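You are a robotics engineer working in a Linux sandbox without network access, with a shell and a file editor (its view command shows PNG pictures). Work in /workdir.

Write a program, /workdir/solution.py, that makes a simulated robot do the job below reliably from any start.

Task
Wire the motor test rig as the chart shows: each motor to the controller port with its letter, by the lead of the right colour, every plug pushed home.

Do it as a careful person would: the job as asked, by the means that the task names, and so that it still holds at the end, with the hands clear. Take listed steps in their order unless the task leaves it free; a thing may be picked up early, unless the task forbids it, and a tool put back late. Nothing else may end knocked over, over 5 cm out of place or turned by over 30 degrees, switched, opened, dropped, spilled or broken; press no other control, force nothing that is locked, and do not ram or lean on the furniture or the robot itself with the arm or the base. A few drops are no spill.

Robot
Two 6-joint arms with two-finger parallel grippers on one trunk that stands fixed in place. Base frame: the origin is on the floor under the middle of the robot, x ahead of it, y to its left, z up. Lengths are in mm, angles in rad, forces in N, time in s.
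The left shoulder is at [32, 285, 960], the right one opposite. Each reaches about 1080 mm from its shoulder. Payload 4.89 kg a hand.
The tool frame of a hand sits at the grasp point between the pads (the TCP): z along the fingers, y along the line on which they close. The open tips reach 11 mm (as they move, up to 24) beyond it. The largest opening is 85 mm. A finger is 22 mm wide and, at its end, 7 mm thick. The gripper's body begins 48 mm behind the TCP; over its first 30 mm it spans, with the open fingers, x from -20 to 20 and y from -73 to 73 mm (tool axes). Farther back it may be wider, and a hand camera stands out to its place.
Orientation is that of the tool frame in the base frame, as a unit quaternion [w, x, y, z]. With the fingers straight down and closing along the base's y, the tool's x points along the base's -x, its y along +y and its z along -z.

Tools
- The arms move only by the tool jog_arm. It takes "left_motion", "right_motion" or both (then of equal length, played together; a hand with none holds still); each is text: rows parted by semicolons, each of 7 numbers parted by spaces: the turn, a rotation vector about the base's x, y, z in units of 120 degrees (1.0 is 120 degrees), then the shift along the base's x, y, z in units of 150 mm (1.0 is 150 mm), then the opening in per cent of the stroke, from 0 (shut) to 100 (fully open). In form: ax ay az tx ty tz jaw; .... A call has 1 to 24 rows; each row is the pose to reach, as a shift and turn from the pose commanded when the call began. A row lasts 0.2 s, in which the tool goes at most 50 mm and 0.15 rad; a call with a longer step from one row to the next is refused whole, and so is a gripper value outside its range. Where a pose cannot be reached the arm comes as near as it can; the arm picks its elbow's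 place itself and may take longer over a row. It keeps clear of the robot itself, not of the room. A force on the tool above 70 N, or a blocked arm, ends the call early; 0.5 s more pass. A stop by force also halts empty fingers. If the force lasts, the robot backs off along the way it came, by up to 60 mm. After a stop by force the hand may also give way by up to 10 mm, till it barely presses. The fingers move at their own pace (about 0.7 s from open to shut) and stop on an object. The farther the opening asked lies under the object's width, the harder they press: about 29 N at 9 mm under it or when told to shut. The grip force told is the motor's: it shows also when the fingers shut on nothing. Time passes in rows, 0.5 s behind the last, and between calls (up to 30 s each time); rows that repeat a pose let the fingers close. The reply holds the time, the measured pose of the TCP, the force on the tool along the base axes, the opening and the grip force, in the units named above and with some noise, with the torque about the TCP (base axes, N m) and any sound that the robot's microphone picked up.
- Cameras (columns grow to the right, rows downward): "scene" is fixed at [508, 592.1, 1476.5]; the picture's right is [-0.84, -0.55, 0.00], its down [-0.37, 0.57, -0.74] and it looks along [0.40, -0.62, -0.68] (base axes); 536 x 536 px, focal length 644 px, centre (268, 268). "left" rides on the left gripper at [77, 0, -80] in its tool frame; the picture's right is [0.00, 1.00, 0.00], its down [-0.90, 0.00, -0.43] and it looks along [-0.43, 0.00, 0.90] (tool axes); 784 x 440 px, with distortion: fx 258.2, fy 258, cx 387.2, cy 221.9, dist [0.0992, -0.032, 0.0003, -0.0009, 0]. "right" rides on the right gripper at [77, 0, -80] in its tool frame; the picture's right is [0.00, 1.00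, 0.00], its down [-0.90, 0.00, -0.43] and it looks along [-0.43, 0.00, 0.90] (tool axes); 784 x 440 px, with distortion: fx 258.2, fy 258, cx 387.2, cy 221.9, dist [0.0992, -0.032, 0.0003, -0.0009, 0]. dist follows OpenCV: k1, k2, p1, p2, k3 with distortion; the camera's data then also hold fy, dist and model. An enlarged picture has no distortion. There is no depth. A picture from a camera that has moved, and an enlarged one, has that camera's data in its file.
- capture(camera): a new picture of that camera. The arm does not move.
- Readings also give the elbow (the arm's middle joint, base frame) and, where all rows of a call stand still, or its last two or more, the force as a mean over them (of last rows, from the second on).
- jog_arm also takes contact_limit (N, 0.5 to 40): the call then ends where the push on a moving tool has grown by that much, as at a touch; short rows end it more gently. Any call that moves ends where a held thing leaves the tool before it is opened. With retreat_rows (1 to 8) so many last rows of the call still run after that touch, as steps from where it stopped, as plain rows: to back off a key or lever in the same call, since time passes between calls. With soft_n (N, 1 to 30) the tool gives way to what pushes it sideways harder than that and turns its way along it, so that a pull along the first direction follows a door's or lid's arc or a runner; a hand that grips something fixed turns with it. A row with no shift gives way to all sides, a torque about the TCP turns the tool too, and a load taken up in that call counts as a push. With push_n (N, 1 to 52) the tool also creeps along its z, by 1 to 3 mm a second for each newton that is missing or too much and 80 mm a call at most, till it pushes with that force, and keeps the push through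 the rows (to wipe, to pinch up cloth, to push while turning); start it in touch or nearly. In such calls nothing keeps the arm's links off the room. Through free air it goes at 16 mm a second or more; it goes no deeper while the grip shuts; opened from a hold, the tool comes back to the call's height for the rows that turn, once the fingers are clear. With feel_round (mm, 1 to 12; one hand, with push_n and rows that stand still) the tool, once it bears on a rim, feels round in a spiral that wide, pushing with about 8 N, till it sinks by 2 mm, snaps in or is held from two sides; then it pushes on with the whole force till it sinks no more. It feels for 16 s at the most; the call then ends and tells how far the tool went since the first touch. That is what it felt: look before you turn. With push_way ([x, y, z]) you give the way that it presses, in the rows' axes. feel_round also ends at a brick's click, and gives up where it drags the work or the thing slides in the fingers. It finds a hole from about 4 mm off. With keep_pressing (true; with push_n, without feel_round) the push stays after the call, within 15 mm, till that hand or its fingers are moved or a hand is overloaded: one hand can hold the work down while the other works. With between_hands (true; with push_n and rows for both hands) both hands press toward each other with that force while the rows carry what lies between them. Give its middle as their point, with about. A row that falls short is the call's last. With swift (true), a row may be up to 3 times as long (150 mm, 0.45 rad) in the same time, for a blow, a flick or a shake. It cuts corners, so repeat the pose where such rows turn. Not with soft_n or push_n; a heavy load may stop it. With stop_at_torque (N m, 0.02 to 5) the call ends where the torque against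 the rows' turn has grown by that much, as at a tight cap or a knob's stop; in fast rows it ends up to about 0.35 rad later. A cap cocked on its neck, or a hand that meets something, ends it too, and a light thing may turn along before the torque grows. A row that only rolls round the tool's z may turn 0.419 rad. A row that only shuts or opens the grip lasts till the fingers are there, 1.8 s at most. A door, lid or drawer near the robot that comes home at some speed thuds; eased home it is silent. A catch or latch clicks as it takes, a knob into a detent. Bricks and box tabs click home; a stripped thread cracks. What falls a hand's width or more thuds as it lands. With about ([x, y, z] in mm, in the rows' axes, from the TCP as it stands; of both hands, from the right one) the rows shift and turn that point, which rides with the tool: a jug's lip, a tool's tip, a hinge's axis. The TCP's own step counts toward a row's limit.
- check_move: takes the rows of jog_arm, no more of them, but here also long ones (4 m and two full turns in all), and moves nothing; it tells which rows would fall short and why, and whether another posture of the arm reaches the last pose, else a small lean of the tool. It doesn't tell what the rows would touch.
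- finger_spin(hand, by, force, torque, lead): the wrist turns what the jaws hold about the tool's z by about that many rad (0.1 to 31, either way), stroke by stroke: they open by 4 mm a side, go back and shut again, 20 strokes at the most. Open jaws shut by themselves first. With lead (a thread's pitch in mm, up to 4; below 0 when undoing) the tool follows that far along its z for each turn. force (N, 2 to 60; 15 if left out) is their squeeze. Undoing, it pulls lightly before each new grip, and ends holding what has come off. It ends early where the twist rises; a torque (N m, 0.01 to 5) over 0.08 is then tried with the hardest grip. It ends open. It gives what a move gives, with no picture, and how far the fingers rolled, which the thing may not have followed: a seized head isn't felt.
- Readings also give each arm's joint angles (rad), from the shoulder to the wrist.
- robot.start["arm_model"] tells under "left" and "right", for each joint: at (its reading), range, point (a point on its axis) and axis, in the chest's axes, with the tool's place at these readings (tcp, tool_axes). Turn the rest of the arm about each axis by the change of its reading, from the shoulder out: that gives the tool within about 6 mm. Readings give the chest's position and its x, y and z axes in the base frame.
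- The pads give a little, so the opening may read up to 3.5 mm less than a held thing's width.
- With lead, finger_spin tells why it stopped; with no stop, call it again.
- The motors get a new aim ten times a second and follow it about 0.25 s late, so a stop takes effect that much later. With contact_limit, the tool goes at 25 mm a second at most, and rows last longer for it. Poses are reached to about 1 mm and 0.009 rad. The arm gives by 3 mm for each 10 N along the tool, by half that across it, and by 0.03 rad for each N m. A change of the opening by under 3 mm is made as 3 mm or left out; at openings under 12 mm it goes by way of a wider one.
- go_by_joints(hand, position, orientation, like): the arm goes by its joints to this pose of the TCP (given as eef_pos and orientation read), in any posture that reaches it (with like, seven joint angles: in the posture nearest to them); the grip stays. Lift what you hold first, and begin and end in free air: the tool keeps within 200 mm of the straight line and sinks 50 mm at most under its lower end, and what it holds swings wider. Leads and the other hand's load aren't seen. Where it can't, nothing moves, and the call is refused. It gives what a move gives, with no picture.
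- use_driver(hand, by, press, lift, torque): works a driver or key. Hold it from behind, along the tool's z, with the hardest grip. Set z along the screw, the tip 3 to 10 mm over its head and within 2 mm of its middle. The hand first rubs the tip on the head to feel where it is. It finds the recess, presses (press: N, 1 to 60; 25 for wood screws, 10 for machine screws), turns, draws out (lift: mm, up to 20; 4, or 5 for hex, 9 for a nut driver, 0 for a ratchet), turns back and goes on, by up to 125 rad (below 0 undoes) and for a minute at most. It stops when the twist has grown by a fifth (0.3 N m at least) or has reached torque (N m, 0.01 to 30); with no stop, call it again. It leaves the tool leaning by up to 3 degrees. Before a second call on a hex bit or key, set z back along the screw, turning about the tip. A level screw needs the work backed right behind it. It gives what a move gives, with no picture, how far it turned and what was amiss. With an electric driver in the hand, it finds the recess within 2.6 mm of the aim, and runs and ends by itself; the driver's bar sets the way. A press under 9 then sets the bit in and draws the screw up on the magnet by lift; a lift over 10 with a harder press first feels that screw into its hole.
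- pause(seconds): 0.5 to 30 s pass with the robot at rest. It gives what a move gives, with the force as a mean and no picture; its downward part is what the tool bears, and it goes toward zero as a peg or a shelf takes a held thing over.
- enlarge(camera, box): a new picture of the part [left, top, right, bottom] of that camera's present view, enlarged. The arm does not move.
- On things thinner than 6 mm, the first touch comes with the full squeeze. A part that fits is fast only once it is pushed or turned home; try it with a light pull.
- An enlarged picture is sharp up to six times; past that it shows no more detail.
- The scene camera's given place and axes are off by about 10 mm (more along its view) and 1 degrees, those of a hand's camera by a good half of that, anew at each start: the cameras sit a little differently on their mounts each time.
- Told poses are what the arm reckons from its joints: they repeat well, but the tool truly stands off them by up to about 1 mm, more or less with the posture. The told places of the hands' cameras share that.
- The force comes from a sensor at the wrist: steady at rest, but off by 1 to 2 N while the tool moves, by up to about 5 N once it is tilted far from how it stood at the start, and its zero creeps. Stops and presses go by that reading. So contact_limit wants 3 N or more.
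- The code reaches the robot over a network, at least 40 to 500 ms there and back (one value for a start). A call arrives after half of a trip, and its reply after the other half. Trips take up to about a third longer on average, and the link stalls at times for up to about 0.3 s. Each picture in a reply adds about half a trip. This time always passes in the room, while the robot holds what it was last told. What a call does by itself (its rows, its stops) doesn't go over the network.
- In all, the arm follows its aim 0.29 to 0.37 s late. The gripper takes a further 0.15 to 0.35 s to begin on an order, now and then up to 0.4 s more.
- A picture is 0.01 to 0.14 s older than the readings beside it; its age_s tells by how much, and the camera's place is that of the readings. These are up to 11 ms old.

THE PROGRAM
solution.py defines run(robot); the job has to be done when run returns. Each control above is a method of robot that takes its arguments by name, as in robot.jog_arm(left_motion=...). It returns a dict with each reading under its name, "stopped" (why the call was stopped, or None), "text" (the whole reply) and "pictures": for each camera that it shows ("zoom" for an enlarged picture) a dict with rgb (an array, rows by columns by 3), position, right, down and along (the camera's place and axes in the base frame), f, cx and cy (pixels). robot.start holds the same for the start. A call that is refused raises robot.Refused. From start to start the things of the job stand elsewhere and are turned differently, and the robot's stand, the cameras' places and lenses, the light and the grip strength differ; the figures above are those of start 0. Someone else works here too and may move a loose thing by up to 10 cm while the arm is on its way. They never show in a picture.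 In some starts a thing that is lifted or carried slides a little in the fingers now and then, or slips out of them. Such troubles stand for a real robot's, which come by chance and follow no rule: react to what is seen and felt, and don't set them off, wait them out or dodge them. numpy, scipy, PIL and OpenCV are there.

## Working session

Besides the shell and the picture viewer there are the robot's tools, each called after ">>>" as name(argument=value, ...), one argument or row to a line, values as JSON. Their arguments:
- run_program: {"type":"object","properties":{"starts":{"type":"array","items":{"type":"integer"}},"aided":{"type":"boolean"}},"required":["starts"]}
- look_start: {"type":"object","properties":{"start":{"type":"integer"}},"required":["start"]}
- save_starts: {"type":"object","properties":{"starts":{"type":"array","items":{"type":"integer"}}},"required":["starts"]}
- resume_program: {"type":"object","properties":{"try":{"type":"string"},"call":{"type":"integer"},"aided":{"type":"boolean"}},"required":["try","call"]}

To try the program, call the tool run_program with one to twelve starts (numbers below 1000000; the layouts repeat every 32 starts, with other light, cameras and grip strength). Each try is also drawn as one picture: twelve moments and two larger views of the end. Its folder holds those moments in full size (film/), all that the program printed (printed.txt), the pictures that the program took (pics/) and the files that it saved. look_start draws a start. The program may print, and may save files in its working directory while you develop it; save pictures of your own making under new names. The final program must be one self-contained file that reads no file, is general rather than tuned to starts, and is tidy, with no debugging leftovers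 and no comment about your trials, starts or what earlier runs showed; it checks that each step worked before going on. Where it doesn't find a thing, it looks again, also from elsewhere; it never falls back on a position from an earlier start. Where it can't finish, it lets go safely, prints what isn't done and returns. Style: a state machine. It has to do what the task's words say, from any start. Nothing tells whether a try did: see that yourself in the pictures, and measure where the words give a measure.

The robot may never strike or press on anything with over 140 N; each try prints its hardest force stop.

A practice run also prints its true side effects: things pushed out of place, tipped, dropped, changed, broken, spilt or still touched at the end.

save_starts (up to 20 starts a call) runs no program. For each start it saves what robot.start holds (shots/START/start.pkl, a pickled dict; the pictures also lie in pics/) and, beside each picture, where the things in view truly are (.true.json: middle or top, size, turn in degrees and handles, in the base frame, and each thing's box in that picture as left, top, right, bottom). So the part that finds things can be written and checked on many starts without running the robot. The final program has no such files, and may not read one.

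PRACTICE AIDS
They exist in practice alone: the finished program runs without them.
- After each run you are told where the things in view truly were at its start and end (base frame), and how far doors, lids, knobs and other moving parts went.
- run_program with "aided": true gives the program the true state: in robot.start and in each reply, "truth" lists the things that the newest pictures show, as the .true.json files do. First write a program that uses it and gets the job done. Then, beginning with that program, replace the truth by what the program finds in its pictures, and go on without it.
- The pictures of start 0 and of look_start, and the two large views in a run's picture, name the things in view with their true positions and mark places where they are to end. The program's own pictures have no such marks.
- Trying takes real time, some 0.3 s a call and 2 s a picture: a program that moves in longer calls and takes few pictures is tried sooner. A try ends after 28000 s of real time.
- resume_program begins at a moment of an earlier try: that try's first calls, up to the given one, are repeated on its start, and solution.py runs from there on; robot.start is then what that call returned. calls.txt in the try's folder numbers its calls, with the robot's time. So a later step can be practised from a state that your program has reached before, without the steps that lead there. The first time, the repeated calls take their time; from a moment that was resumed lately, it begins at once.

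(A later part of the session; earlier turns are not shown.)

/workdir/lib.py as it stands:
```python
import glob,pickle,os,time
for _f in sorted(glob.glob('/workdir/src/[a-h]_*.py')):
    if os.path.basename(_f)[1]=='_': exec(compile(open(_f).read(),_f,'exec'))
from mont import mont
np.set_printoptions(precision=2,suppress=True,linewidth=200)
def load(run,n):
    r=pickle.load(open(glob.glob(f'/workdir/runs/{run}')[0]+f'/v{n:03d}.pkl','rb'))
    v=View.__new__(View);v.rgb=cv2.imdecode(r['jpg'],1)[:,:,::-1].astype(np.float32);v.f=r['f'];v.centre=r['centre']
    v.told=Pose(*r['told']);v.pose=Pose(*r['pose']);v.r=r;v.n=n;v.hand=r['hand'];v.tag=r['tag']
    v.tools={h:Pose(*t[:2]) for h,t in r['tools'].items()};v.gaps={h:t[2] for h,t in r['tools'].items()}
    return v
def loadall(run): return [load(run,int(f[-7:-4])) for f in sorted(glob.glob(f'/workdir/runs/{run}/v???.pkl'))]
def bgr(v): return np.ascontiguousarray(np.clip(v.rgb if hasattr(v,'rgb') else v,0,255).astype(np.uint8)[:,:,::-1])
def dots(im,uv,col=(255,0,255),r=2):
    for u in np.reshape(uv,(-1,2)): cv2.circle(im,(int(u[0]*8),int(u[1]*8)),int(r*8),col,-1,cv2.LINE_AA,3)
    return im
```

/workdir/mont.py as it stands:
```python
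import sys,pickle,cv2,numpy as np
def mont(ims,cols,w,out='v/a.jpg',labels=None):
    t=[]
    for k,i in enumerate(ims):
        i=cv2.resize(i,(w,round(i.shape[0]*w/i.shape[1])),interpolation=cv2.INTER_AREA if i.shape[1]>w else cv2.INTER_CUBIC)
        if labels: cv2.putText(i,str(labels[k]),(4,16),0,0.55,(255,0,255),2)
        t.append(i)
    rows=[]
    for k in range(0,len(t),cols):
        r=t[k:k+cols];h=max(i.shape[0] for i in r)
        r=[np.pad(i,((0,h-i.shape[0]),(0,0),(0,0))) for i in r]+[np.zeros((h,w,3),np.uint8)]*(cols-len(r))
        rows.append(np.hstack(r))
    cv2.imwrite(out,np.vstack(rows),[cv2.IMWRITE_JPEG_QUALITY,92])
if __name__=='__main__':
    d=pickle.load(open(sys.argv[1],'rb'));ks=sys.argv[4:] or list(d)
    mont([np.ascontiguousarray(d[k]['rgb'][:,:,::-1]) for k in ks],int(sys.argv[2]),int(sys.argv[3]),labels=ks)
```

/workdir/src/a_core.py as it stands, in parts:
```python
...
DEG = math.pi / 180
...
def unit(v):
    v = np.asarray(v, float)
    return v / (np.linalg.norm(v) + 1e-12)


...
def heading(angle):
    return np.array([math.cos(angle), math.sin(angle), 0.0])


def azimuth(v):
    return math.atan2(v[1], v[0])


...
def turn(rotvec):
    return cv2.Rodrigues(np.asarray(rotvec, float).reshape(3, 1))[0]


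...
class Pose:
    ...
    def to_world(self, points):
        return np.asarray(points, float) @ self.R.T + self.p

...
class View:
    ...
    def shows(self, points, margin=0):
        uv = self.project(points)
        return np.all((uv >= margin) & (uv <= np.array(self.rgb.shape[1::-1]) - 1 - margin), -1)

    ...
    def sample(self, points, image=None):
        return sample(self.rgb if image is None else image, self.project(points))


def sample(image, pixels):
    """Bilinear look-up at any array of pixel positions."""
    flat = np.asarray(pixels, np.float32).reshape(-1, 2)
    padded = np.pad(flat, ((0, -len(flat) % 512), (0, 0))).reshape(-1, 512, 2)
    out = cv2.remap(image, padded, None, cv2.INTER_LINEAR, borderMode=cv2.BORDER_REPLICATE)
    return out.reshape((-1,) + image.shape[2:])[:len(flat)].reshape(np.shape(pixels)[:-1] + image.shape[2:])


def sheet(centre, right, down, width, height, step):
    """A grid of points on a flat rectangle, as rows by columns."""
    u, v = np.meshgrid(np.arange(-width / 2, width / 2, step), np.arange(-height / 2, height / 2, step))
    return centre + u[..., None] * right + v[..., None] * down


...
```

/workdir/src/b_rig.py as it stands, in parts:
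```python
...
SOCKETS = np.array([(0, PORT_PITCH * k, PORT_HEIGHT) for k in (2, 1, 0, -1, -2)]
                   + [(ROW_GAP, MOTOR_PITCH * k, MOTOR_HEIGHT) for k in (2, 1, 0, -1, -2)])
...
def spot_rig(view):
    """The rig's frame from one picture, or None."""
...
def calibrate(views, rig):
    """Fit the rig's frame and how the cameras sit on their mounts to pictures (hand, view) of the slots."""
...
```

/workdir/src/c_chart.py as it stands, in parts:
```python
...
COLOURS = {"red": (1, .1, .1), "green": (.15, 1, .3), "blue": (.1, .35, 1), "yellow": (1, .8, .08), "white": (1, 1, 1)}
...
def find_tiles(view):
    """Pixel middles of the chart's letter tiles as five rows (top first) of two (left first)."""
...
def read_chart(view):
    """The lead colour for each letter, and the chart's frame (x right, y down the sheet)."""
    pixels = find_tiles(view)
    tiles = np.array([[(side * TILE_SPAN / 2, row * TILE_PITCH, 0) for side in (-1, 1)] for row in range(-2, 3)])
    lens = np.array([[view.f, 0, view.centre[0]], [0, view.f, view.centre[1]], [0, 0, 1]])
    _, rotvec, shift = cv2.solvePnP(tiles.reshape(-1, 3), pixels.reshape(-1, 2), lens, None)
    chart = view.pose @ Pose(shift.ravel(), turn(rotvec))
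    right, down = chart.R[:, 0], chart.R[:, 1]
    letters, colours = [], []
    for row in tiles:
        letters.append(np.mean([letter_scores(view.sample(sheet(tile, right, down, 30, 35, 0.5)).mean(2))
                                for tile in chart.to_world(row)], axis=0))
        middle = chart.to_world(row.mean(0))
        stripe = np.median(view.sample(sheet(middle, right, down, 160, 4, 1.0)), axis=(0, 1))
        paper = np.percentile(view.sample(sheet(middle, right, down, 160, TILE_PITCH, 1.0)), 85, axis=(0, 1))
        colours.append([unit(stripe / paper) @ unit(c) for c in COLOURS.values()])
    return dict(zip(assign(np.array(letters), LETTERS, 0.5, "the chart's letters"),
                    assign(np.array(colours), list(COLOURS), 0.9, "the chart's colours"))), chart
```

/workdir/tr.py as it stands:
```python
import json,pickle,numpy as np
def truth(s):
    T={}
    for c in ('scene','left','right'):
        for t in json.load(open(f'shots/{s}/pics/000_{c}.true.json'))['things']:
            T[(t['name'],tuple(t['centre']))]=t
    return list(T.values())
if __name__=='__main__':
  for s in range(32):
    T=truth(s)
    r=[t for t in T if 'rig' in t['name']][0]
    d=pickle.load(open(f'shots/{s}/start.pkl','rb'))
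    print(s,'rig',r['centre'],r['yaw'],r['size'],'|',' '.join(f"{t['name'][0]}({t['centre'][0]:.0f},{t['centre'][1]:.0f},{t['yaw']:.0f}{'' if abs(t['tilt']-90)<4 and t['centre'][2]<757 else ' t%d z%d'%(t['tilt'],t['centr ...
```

```bash
cd /workdir && cat t1.py && cat > t2.py <<'EOF'
exec(open('lib.py').read())
ims=[]
for run in ['008_start2','008_start7','008_start13','008_start20']:
    v=load(run,2)
    pixels=find_tiles(v)
    tiles = np.array([[(side * TILE_SPAN / 2, row * TILE_PITCH, 0) for side in (-1, 1)] for row in range(-2, 3)])
    lens = np.array([[v.f, 0, v.centre[0]], [0, v.f, v.centre[1]], [0, 0, 1]])
    _, rotvec, shift = cv2.solvePnP(tiles.reshape(-1, 3), pixels.reshape(-1, 2), lens, None)
    chart = v.pose @ Pose(shift.ravel(), turn(rotvec))
    print(chart.p, chart.R[:,0], chart.R[:,1])
    ims.append(bgr(v)); 
    ims.append(bgr(v.sample(sheet(chart.p-30*chart.R[:,1],chart.R[:,0],chart.R[:,1],500,400,1.0))))
mont(ims,4,450)
EOF
python3 t2.py
```

```text
exec(open('lib.py').read())
_ls=letter_scores;S=[]
def letter_scores(ink):
    s=_ls(ink);S.append('%s%.2f/%.2f'%(LETTERS[s.argmax()],s.max(),np.sort(s)[-2]));return s
for st in (2,7,13,20):
    A=loadall(f'008_start{st}');V=[A[0]]+A[2:8]
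    rig,m=calibrate([(v.hand,v) for v in V],spot_rig(V[0]))
    for v in A: v.pose=v.told@m[v.hand]
    S.clear();read_rig([A[2]],rig)
    w,ch=read_chart(A[1]);print(w,ch.p,ch.p-rig.p);print(' '.join(S))
    v=A[1];g=sheet(ch.p,ch.R[:,0],ch.R[:,1],500,500,1);im=v.sample(g).mean(2)
    print('row',np.flatnonzero(np.abs(np.diff(blur(im,1)[100]))>6)[[0,-1]]-250,'col',np.flatnonzero(np.abs(np.diff(blur(im,1)[:,70]))>5)-250)
    if st==7:
        for k in (0,):
            v0=A[0];P=ch.to_world([[-150,84.6,0],[150,84.6,0],[-150,66,0],[150,66,0],[-150,103,0],[150,103,0]]);cv2.imwrite('v/a.png',dots(bgr(v0),v0.project(P))[330:])
[941.   167.81 921.85] [ 0.01 -1.    0.  ] [-0.47 -0.01 -0.88]
[1112.84  223.72  925.87] [ 0.01 -1.    0.01] [-0.46 -0.01 -0.89]
[1116.75  270.22  925.28] [ 0. -1.  0.] [-0.47 -0.   -0.88]
[1122.01  172.56  918.32] [ 0.01 -1.   -0.01] [-0.47  0.01 -0.88]
```

View /workdir/v/a.jpg

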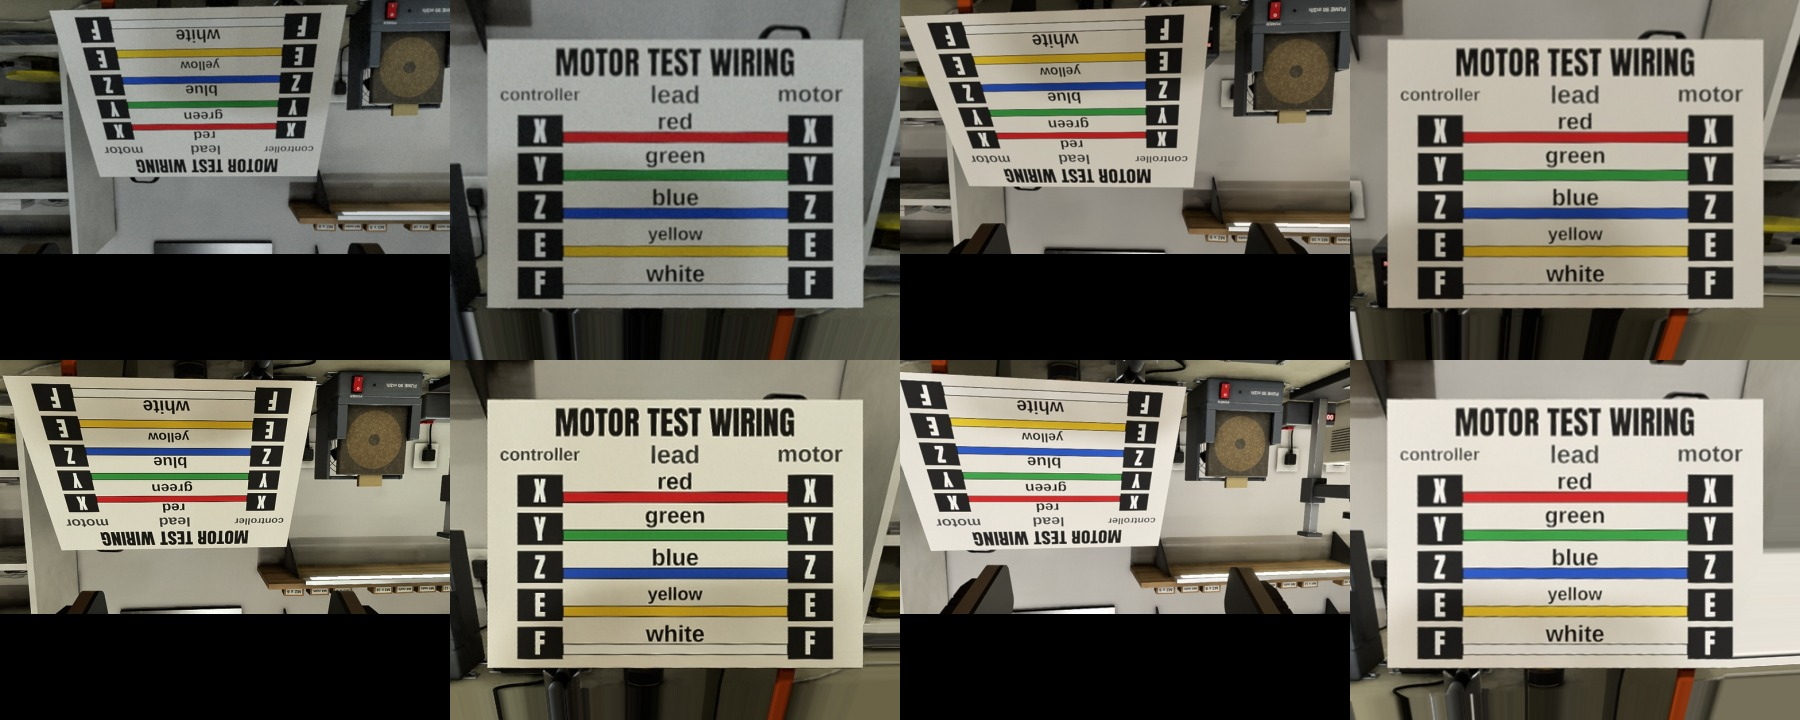

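```bash
cd /workdir && python3 - <<'EOF'
s=open('src/c_chart.py').read()
old=s[s.index("        middle = chart.to_world(row.mean(0))"):s.index("    return dict(zip(assign(np.array(letters)")]
new='''        band = np.median(view.sample(sheet(chart.to_world(row.mean(0)), right, down, 220, 36, 1.5)), axis=1)
        tints = band / np.percentile(band, 90, axis=0)
        stripe = tints[np.argsort(np.ptp(tints, axis=1))[-4:]].mean(0)
        colours.append([unit(stripe) @ unit(c) for c in COLOURS.values()])
'''
s=s.replace(old,new)
open('src/c_chart.py','w').write(s)
EOF
cat > t1.py <<'EOF'
exec(open('lib.py').read())
_a=assign
def assign(s,n,l,w):
    print(w,s.max(1)); return _a(s,n,l,w)
for st in (2,7,13,20):
    A=loadall(f'008_start{st}');V=[A[0]]+A[2:8]
    rig,m=calibrate([(v.hand,v) for v in V],spot_rig(V[0]))
    for v in A: v.pose=v.told@m[v.hand]
    w,ch=read_chart(A[1]);print(w,ch.p,ch.p-rig.p, rig.p, azimuth(rig.R[:,0])/DEG)
EOF
python3 t1.py; python3 tr.py | cut -c1-260 | head -12; python3 -c "
from tr import *
for t in truth(2): print(t)
"
```

```text
the chart's letters [0.77 0.88 0.91 0.81 0.76]
the chart's colours [0.99 0.98 1.   1.   1.  ]
{'X': 'red', 'Y': 'green', 'Z': 'blue', 'E': 'yellow', 'F': 'white'} [956.98 169.43 922.69] [288.3  -46.13 174.79] [668.67 215.56 747.9 ] -1.2228464923522184
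the chart's letters [0.81 0.9  0.92 0.81 0.73]
the chart's colours [0.99 0.98 1.   1.   1.  ]
{'X': 'red', 'Y': 'green', 'Z': 'blue', 'E': 'yellow', 'F': 'white'} [1108.52  220.41  923.96] [ 246.85 -109.51  174.31] [861.67 329.93 749.65] -4.103032679820814
the chart's letters [0.82 0.93 0.95 0.81 0.77]
the chart's colours [0.99 0.98 1.   1.   1.  ]
{'X': 'red', 'Y': 'green', 'Z': 'blue', 'E': 'yellow', 'F': 'white'} [1107.23  271.04  923.05] [266.13 -64.78 175.11] [841.1  335.82 747.94] 4.181119998714757
the chart's letters [0.81 0.9  0.92 0.8  0.72]
the chart's colours [0.99 0.97 0.99 1.   1.  ]
{'X': 'red', 'Y': 'green', 'Z': 'blue', 'E': 'yellow', 'F': 'white'} [1106.85  169.22  923.84] [272.81 -86.17 175.31] [834.03 255.39 748.53] 9.693416473896956
0 rig [799.0, 178.0, 784.0] -82.0 [290.0, 150.0, 66.0] | r(941,54,-6) r(938,20,-6) g(943,-70,-43) g(924,-98,-25) b(813,-136,-3) b(805,-169,-13) y(879,-209,1) y(877,-243,-5) w(822,-273,4) w(824,-307,2)  959.9
1 rig [824.0, 196.0, 784.0] -100.0 [290.0, 150.0, 66.0] | r(890,11,-150) r(876,-20,-37) g(949,-25,-1) g(954,-59,16) b(1025,-142,-11) b(1018,-176,-8) y(887,-210,-10) y(879,-243,-16) w(964,-270,-17) w(958,-303,-4)  960.0
2 rig [706.0, 215.0, 783.0] -91.0 [290.0, 150.0, 66.0] | r(832,65,14) r(840,32,27) g(691,-30,8) g(702,-62,-16) b(874,-27,-5) b(873,-61,-26) y(937,-77,-26) y(920,-107,-84) w(804,-212,-7) w(804,-246,6)  960.0
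3 rig [810.0, 187.0, 783.0] -85.0 [290.0, 150.0, 66.0] | r(927,7,-42) r(924,-10,-179 t86 z755) g(949,-69,-113) g(934,-100,-57) b(836,-129,-7) b(832,-163,-4) y(985,-216,23) y(996,-248,17) w(820,-261,1) w(818,-295,-5)  960.1
4 rig [791.0, 292.0, 783.0] -86.0 [290.0, 150.0, 66.0] | r(918,74,11) r(923,41,12) g(840,20,-17) g(833,-13,-4) b(782,-43,15) b(790,-76,18) y(917,-78,13) y(922,-112,7) w(917,-170,-5) w(918,-204,8)  959.9
5 rig [854.0, 232.0, 784.0] -98.0 [290.0, 150.0, 66.0] | r(1001,140,120) r(991,108,-16) g(1030,27,-11) g(1027,-7,2) b(1035,-82,0) b(1035,-116,4) y(899,-159,21) y(911,-191,24) w(992,-217,-5) w(998,-250,15)  960.0
6 rig [811.0, 161.0, 783.0] -98.0 [290.0, 150.0, 66.0] | r(850,-26,44) r(863,-46,58) g(963,-92,-163) g(967,-126,6) b(823,-206,-99) b(827,-231,-5) y(929,-184,33) y(944,-214,29) w(817,-323,-14) w(806,-355,-12)  959.9
7 rig [896.0, 327.0, 784.0] -94.0 [290.0, 150.0, 66.0] | r(911,124,113) r(893,95,17) g(917,60,49) g(960,-4,-154 t86 z755) b(1035,-62,-104) b(1014,-98,-115) y(879,-119,-23) y(879,-135,-15) w(915,-172,-26) w(906,-205,-8)  960.0
8 rig [715.0, 235.0, 784.0] -80.0 [290.0, 150.0, 66.0] | r(875,143,39) r(879,110,11) g(838,32,5) g(845,-2,18) b(942,-77,-18) b(931,-109,-15) y(876,-154,-25) y(860,-184,-30) w(913,-219,-15) w(908,-252,-2)  960.0
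9 rig [844.0, 262.0, 783.0] -90.0 [290.0, 150.0, 66.0] | r(924,52,-55) r(926,23,-167) g(873,-33,-14) g(871,-50,60) b(802,-94,23) b(818,-124,3) y(941,-74,15) y(947,-108,7) w(959,-218,-11) w(956,-252,2)  960.1
10 rig [786.0, 212.0, 783.0] -93.0 [290.0, 150.0, 66.0] | r(762,30,14) r(772,-2,28) g(831,-60,71) g(805,-137,-80 t97 z763) b(875,-42,-52) b(895,-69,-9) y(971,-184,67) y(960,-214,53) w(967,-273,-39) w(949,-301,-26)  960.2
11 rig [868.0, 272.0, 783.0] -90.0 [290.0, 150.0, 66.0] | r(870,43,-89) r(850,14,147) g(933,-14,-82) g(905,-63,-129 t90 z758) b(1030,-128,-21) b(1020,-160,-11) y(1008,-37,-8) y(1007,-72,112) w(898,-219,14) w(910,-251,27)  960.0
{'name': 'red lead', 'centre': [747.0, 29.0, 752.0], 'corners': [[824.0, 29.0, 755.0], [817.0, 62.0, 755.0], [683.0, 24.0, 752.0], [689.0, 2.0, 752.0]], 'top_z': 755.0, 'box': [599, 195, 635, 272]}
{'name': 'red plug', 'centre': [832.0, 65.0, 755.0], 'size': [10.0, 15.0, 25.0], 'yaw': 14.0, 'tilt': 90, 'foot_top_z': [750.0, 760.0], 'box': [613, 267, 628, 282]}
{'name': 'red plug', 'centre': [840.0, 32.0, 755.0], 'size': [10.0, 15.0, 25.0], 'yaw': 27.0, 'tilt': 90, 'foot_top_z': [750.0, 760.0], 'box': [593, 270, 606, 285]}
{'name': 'green lead', 'centre': [609.0, -76.0, 752.0], 'corners': [[687.0, -67.0, 755.0], [676.0, -35.0, 755.0], [543.0, -86.0, 751.0], [555.0, -112.0, 752.0]], 'top_z': 755.0, 'box': [559, 100, 596, 200]}
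{'name': 'green plug', 'centre': [691.0, -30.0, 755.0], 'size': [10.0, 15.0, 25.0], 'yaw': 8.0, 'tilt': 90, 'foot_top_z': [750.0, 760.0], 'box': [585, 193, 600, 211]}
{'name': 'green plug', 'centre': [702.0, -62.0, 755.0], 'size': [10.0, 15.0, 25.0], 'yaw': -16.0, 'tilt': 90, 'foot_top_z': [750.0, 760.0], 'box': [563, 199, 577, 216]}
{'name': 'blue lead', 'centre': [782.0, -42.0, 752.0], 'corners': [[858.0, -26.0, 755.0], [722.0, -28.0, 752.0], [720.0, -54.0, 752.0], [857.0, -60.0, 755.0]], 'top_z': 755.0, 'box': [543, 214, 589, 286]}
{'name': 'blue plug', 'centre': [874.0, -27.0, 755.0], 'size': [10.0, 15.0, 25.0], 'yaw': -5.0, 'tilt': 90, 'foot_top_z': [750.0, 760.0], 'box': [555, 284, 568, 298]}
{'name': 'blue plug', 'centre': [873.0, -61.0, 755.0], 'size': [10.0, 15.0, 25.0], 'yaw': -26.0, 'tilt': 90, 'foot_top_z': [750.0, 760.0], 'box': [537, 283, 550, 297]}
{'name': 'yellow lead', 'centre': [841.0, -80.0, 752.0], 'corners': [[907.0, -99.0, 755.0], [923.0, -70.0, 755.0], [774.0, -70.0, 752.0], [777.0, -95.0, 752.0]], 'top_z': 755.0, 'box': [527, 242, 554, 295]}
{'name': 'yellow plug', 'centre': [937.0, -77.0, 755.0], 'size': [10.0, 15.0, 25.0], 'yaw': -26.0, 'tilt': 90, 'foot_top_z': [750.0, 760.0]}
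{'name': 'yellow plug', 'centre': [920.0, -107.0, 755.0], 'size': [10.0, 15.0, 25.0], 'yaw': -84.0, 'tilt': 90, 'foot_top_z': [750.0, 760.0]}
{'name': 'white lead', 'centre': [712.0, -229.0, 752.0], 'corners': [[789.0, -246.0, 755.0], [789.0, -212.0, 755.0], [646.0, -217.0, 752.0], [645.0, -241.0, 752.0]], 'top_z': 755.0, 'box': [449, 171, 482, 251]}
{'name': 'white plug', 'centre': [804.0, -212.0, 755.0], 'size': [10.0, 15.0, 25.0], 'yaw': -7.0, 'tilt': 90, 'foot_top_z': [750.0, 760.0], 'box': [463, 251, 473, 265]}
{'name': 'white plug', 'centre': [804.0, -246.0, 755.0], 'size': [10.0, 15.0, 25.0], 'yaw': 6.0, 'tilt': 90, 'foot_top_z': [750.0, 760.0], 'box': [444, 250, 454, 264]}
{'name': 'motor test rig', 'centre': [706.0, 215.0, 783.0], 'size': [290.0, 150.0, 66.0], 'yaw': -91.0, 'tilt': 0, 'foot_top_z': [750.0, 816.0], 'box': [633, 164, 840, 263]}Traceback (most recent call last):
  File "/workdir/tr.py", line 11, in <module>
    r=[t for t in T if 'rig' in t['name']][0]
      ~~~~~~~~~~~~~~~~~~~~~~~~~~~~~~~~~~~~^^^
IndexError: list index out of range
```

```bash
cd /workdir && cat > t2.py <<'EOF'
exec(open('lib.py').read())
ims=[]
for run in ['008_start2','008_start13','008_start20']:
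    for n in (9,10): ims.append(bgr(load(run,n)))
mont(ims,2,784)
EOF
python3 t2.py
```

```text
(no output)
```

View /workdir/v/a.jpg

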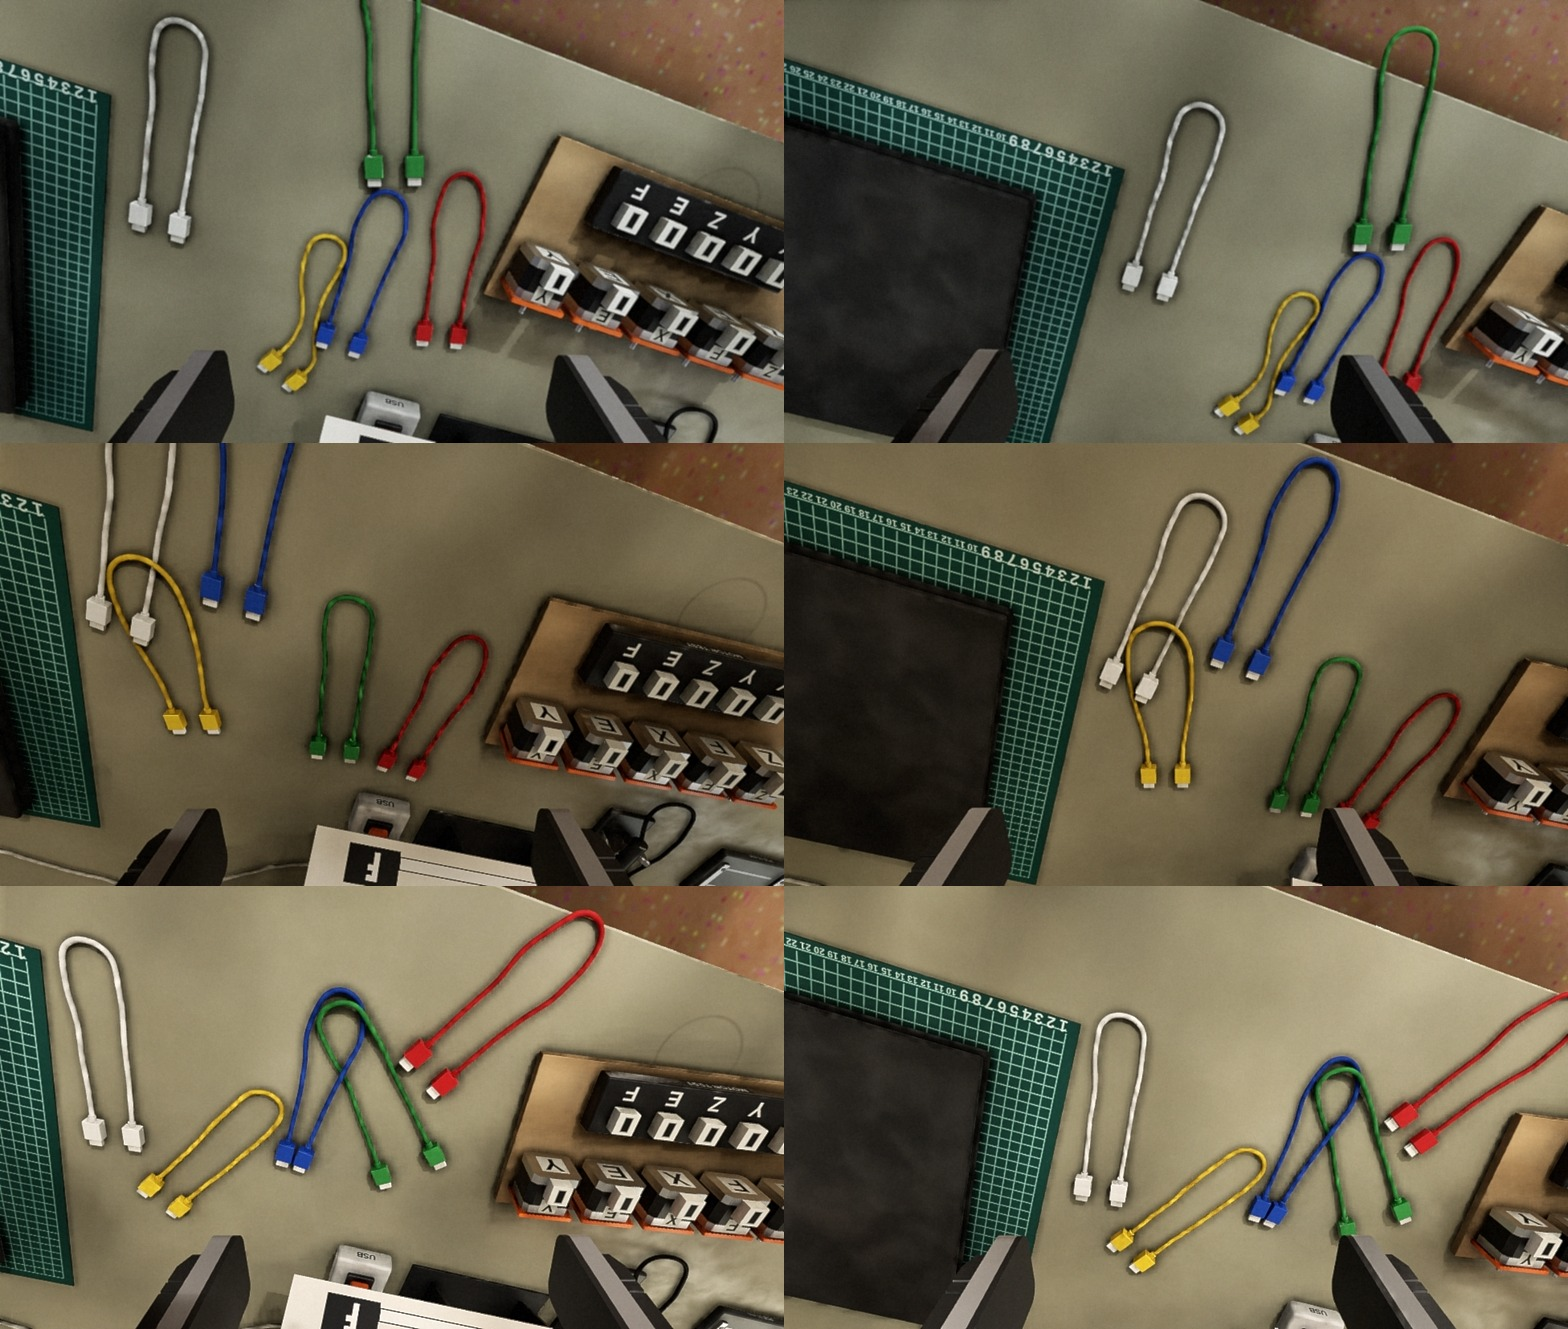

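```bash
cd /workdir && ls runs/005_start0 runs/006_start0 runs/006_start0/pics; python3 - <<'EOF'
import pickle
d=pickle.load(open('p6.pkl','rb'))
print(list(d))
for k in d:
    print(k, {a:(b.shape if hasattr(b,'shape') else b) for a,b in d[k].items() if a in('rgb','f')})
EOF
python3 mont.py p6.pkl 3 600
```

```text
runs/005_start0:
calls.txt
film
film.png
pics
printed.txt
probe.pkl
solution.py

runs/006_start0:
calls.txt
film
film.png
pics
printed.txt
probe.pkl
solution.py

runs/006_start0/pics:
000_left.json
000_left.png
000_right.json
000_right.png
000_scene.json
000_scene.png
003_zoom.json
003_zoom.png
007_zoom.json
007_zoom.png
008_zoom.json
008_zoom.png
009_zoom.json
009_zoom.png
013_zoom.json
013_zoom.png
016_zoom.json
016_zoom.png
020_zoom.json
020_zoom.png
028_zoom.json
028_zoom.png
029_zoom.json
029_zoom.png
033_zoom.json
033_zoom.png
034_zoom.json
034_zoom.png
041_zoom.json
041_zoom.png
042_zoom.json
042_zoom.png
047_zoom.json
047_zoom.png
051_zoom.json
051_zoom.png
['rig0', 'rig1', 'sockc', 'sockm', 'rig2', 'rig3', 'rig4', 'top0', 'wide0', 'top1', 'wide1', 'top2', 'wide2', 'hand0', 'hand1']
rig0 {'f': 545.6, 'rgb': (443, 784, 3)}
rig1 {'f': 545.6, 'rgb': (443, 784, 3)}
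sockc {'f': 1543.7, 'rgb': (443, 784, 3)}
sockm {'f': 1543.7, 'rgb': (443, 784, 3)}
rig2 {'f': 545.6, 'rgb': (443, 784, 3)}
rig3 {'f': 545.6, 'rgb': (443, 784, 3)}
rig4 {'f': 548.0, 'rgb': (443, 784, 3)}
top0 {'f': 545.6, 'rgb': (443, 784, 3)}
wide0 {'f': 258.1, 'rgb': (443, 784, 3)}
top1 {'f': 545.6, 'rgb': (443, 784, 3)}
wide1 {'f': 258.1, 'rgb': (443, 784, 3)}
top2 {'f': 545.6, 'rgb': (443, 784, 3)}
wide2 {'f': 258.1, 'rgb': (443, 784, 3)}
hand0 {'f': 554.7, 'rgb': (443, 784, 3)}
hand1 {'f': 545.6, 'rgb': (443, 784, 3)}
```

View /workdir/v/a.jpg

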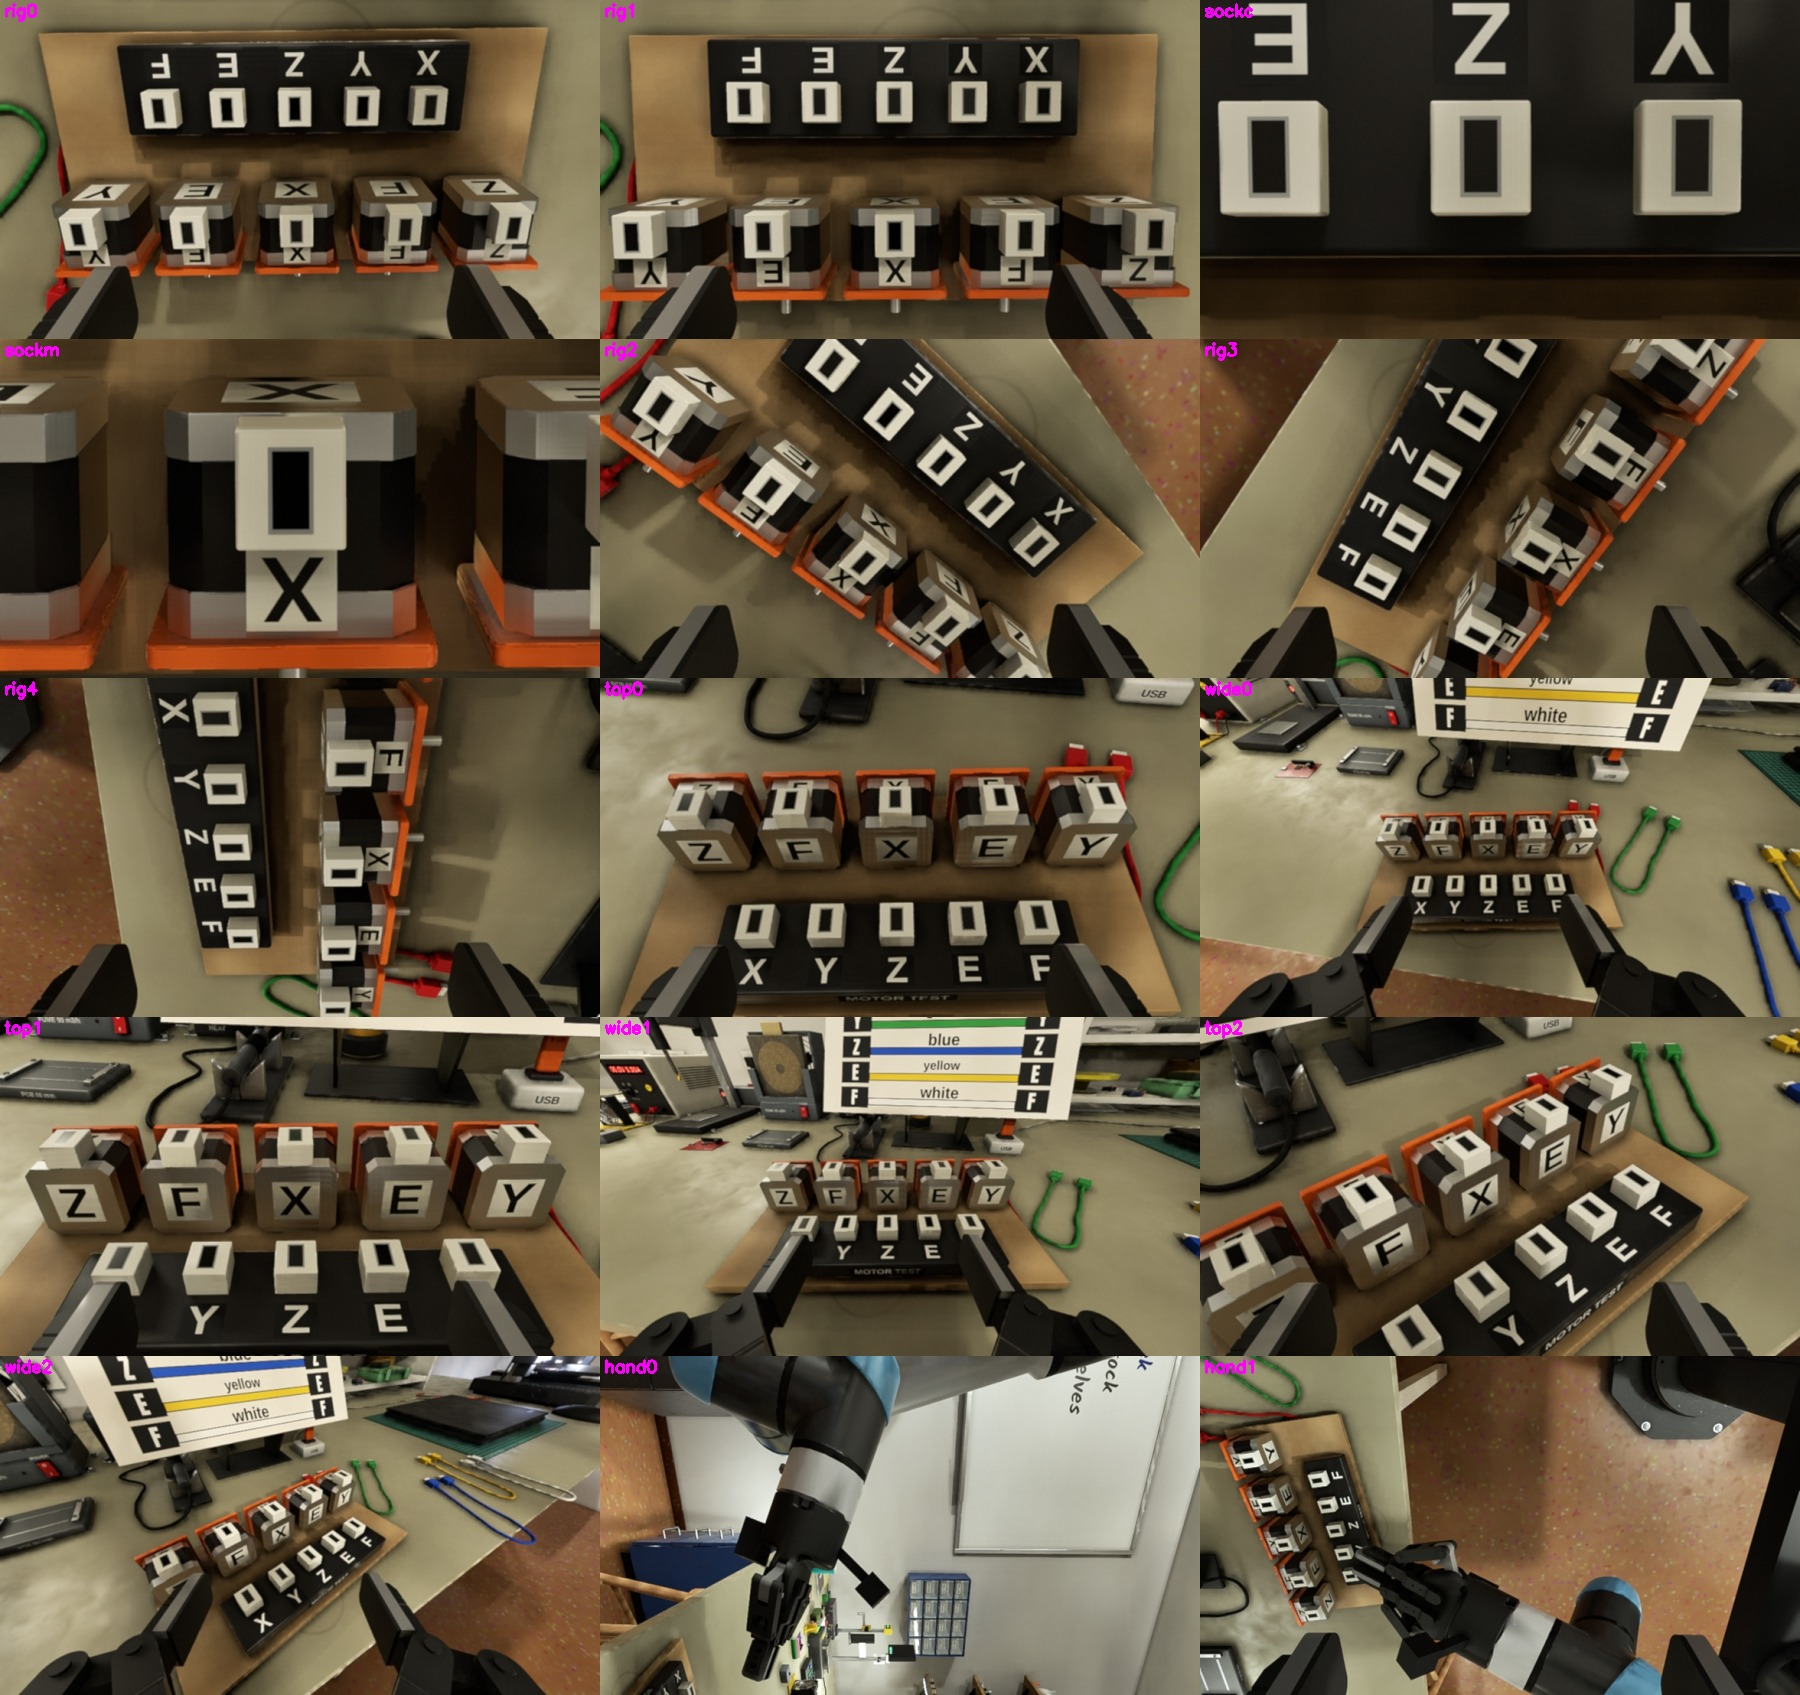

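```bash
cd /workdir && python3 - <<'EOF'
import pickle
d=pickle.load(open('runs/005_start0/probe.pkl','rb'))
print(list(d))
EOF
python3 mont.py runs/005_start0/probe.pkl 4 400; sed -n '/def run/,$p' runs/005_start0/solution.py
```

```text
['z0', 'z1', 's1', 's2', 'l0', 'l1', 'l2', 'l3', 'l4', 'l5', 'l6', 'l7', 'm0', 'm1', 'm2', 'm3', 'r', 's3']
def run(robot):
    b = Bot(robot)
    out = {}
    def zoom(name, cam, box):
        r = robot.enlarge(camera=cam, box=box); out[name] = r['pictures']['zoom']
    def cap(name, cam):
        r = robot.capture(camera=cam); out[name] = r['pictures'][cam]
        return r
    def tr(r, name='blue'):
        t = r['truth']; t = t['things'] if isinstance(t, dict) else t
        print([(x['centre'], x.get('yaw'), x.get('tilt')) for x in t if name in x['name'] and 'plug' in x['name']])
    # cable 40 mm behind the plug
    g = np.array([805., -169, 0]) - 45 * heading(-13 * DEG)
    R = rot(Z, -13 * DEG) @ DOWN
    b.move('right', g + Z * 820, R, jaw=25, hold=3)
    zoom('z0', 'right', [290, 200, 490, 400])
    r = b.move('right', g + Z * 765, contact_limit=4); print(r['text'])
    p, _ = b.pose('right')
    b.move('right', p + Z * 2)
    r = b.move('right', jaw=0, hold=3)
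    zoom('z1', 'right', [290, 200, 490, 400])
    b.move('right', g + Z * 850, step=20)
    tr(cap('s1', 'scene'))
    b.move('right', g + Z * 1100, step=25)
    tr(cap('s2', 'scene'))
    b.move('right', [720, -60, 1120], frame(Y * 0.7 - Z * 0.7, -X), step=25)
    b.move('left', [660, 150, 960], frame(-Y - 0.3 * Z, -X))
    for i in range(8):
        r = cap('l%d' % i, 'left'); tr(r)
    for i in range(4):
        robot.pause(seconds=2)
        r = cap('m%d' % i, 'left'); tr(r)
        r = cap('m%d' % i, 'left'); tr(r)
    cap('r', 'right'); cap('s3', 'scene')
    pickle.dump(out, open('probe.pkl', 'wb'))
```

View /workdir/v/a.jpg

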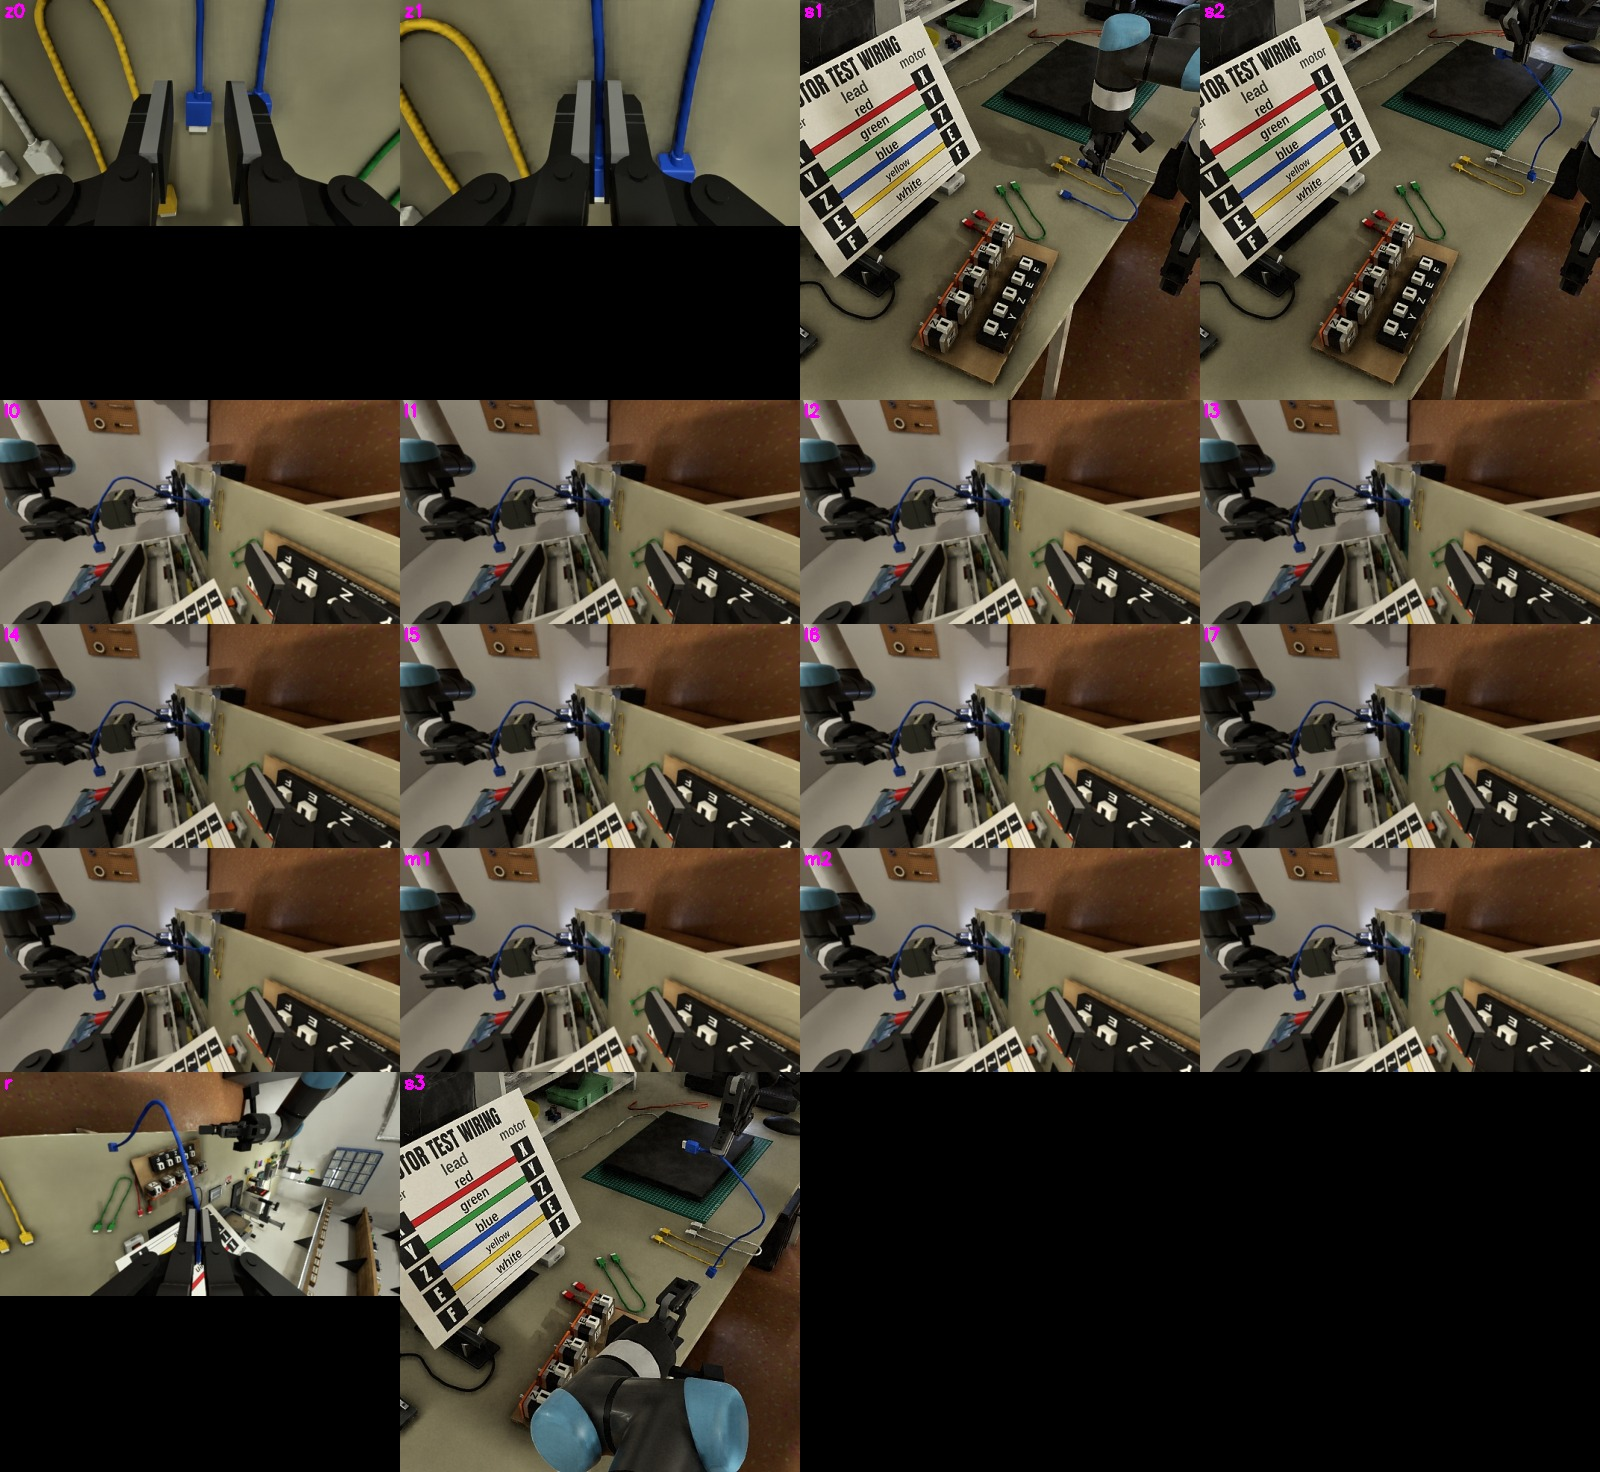

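```bash
cd /workdir && cat > t2.py <<'EOF'
exec(open('lib.py').read())
from tr import truth
for st in (2,13,20):
    A=loadall(f'008_start{st}');V=[A[0]]+A[2:8]
    rig,m=calibrate([(v.hand,v) for v in V],spot_rig(V[0]))
    for v in A: v.pose=v.told@m[v.hand]
    for v in (A[2],A[6],A[8]):
        P=rig.to_world(SOCKETS[:,None]+np.array([[0,6,0],[0,-6,0]])).reshape(-1,3);P=P[v.shows(P)]
        print(st,v.hand,'white',np.median(v.sample(P),0))
    v=A[8]
    for t in truth(st):
        if 'plug' in t['name']:
            c=np.array(t['centre'])+[0,0,3]-3*heading(t['yaw']*DEG)
            print('  ',t['name'],np.median(v.sample(sheet(c,X,Y,5,5,1)),(0,1)),end='')
    print('\n  bench',np.median(v.rgb,(0,1)))
EOF
python3 t2.py
```

```text
2 left white [161.17 162.97 158.01]
2 right white [200.11 200.71 195.32]
2 right white [195.79 196.97 189.3 ]
   red plug [156.57  23.75  25.03]   red plug [159.94  25.26  27.35]   green plug [ 39.28 115.83  49.75]   green plug [ 37.23 113.91  48.52]   blue plug [ 24.32  57.27 148.55]   blue plug [ 23.69  56.25 146.66]   yellow plug [186.9  160.95  31.79]   yellow plug [188.75 162.    33.  ]   white plug [195.33 196.98 193.89]   white plug [185.41 187.03 182.17]
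  bench [110. 103.  84.]
13 left white [214.56 213.45 189.2 ]
13 right white [173.71 162.14 139.72]
13 right white [169.19 157.95 137.09]
   red plug [126.31  12.5   10.56]   red plug [109.81  10.57   8.28]   green plug [24.19 72.34 22.83]   green plug [20.92 68.56 20.5 ]   blue plug [ 19.47  44.44 108.54]   blue plug [ 18.87  44.94 108.71]   yellow plug [181.23 146.07  36.18]   yellow plug [182.59 146.11  30.73]   white plug [188.6  178.78 160.97]   white plug [188.91 178.16 160.78]
  bench [98. 85. 60.]
20 left white [196.23 191.73 177.42]
20 right white [224.81 215.83 197.67]
20 right white [229.92 220.78 202.39]
   red plug [203.54  32.56  32.88]   red plug [195.82  31.95  31.91]   green plug [ 56.56 140.05  59.7 ]   green plug [ 53.03 133.54  56.38]   blue plug [ 32.    65.95 157.13]   blue plug [ 30.52  64.68 156.19]   yellow plug [227.06 191.97  42.68]   yellow plug [225.62 189.53  41.09]   white plug [234.02 225.74 212.85]   white plug [231.5  223.75 210.92]
  bench [145. 131. 100.]
```

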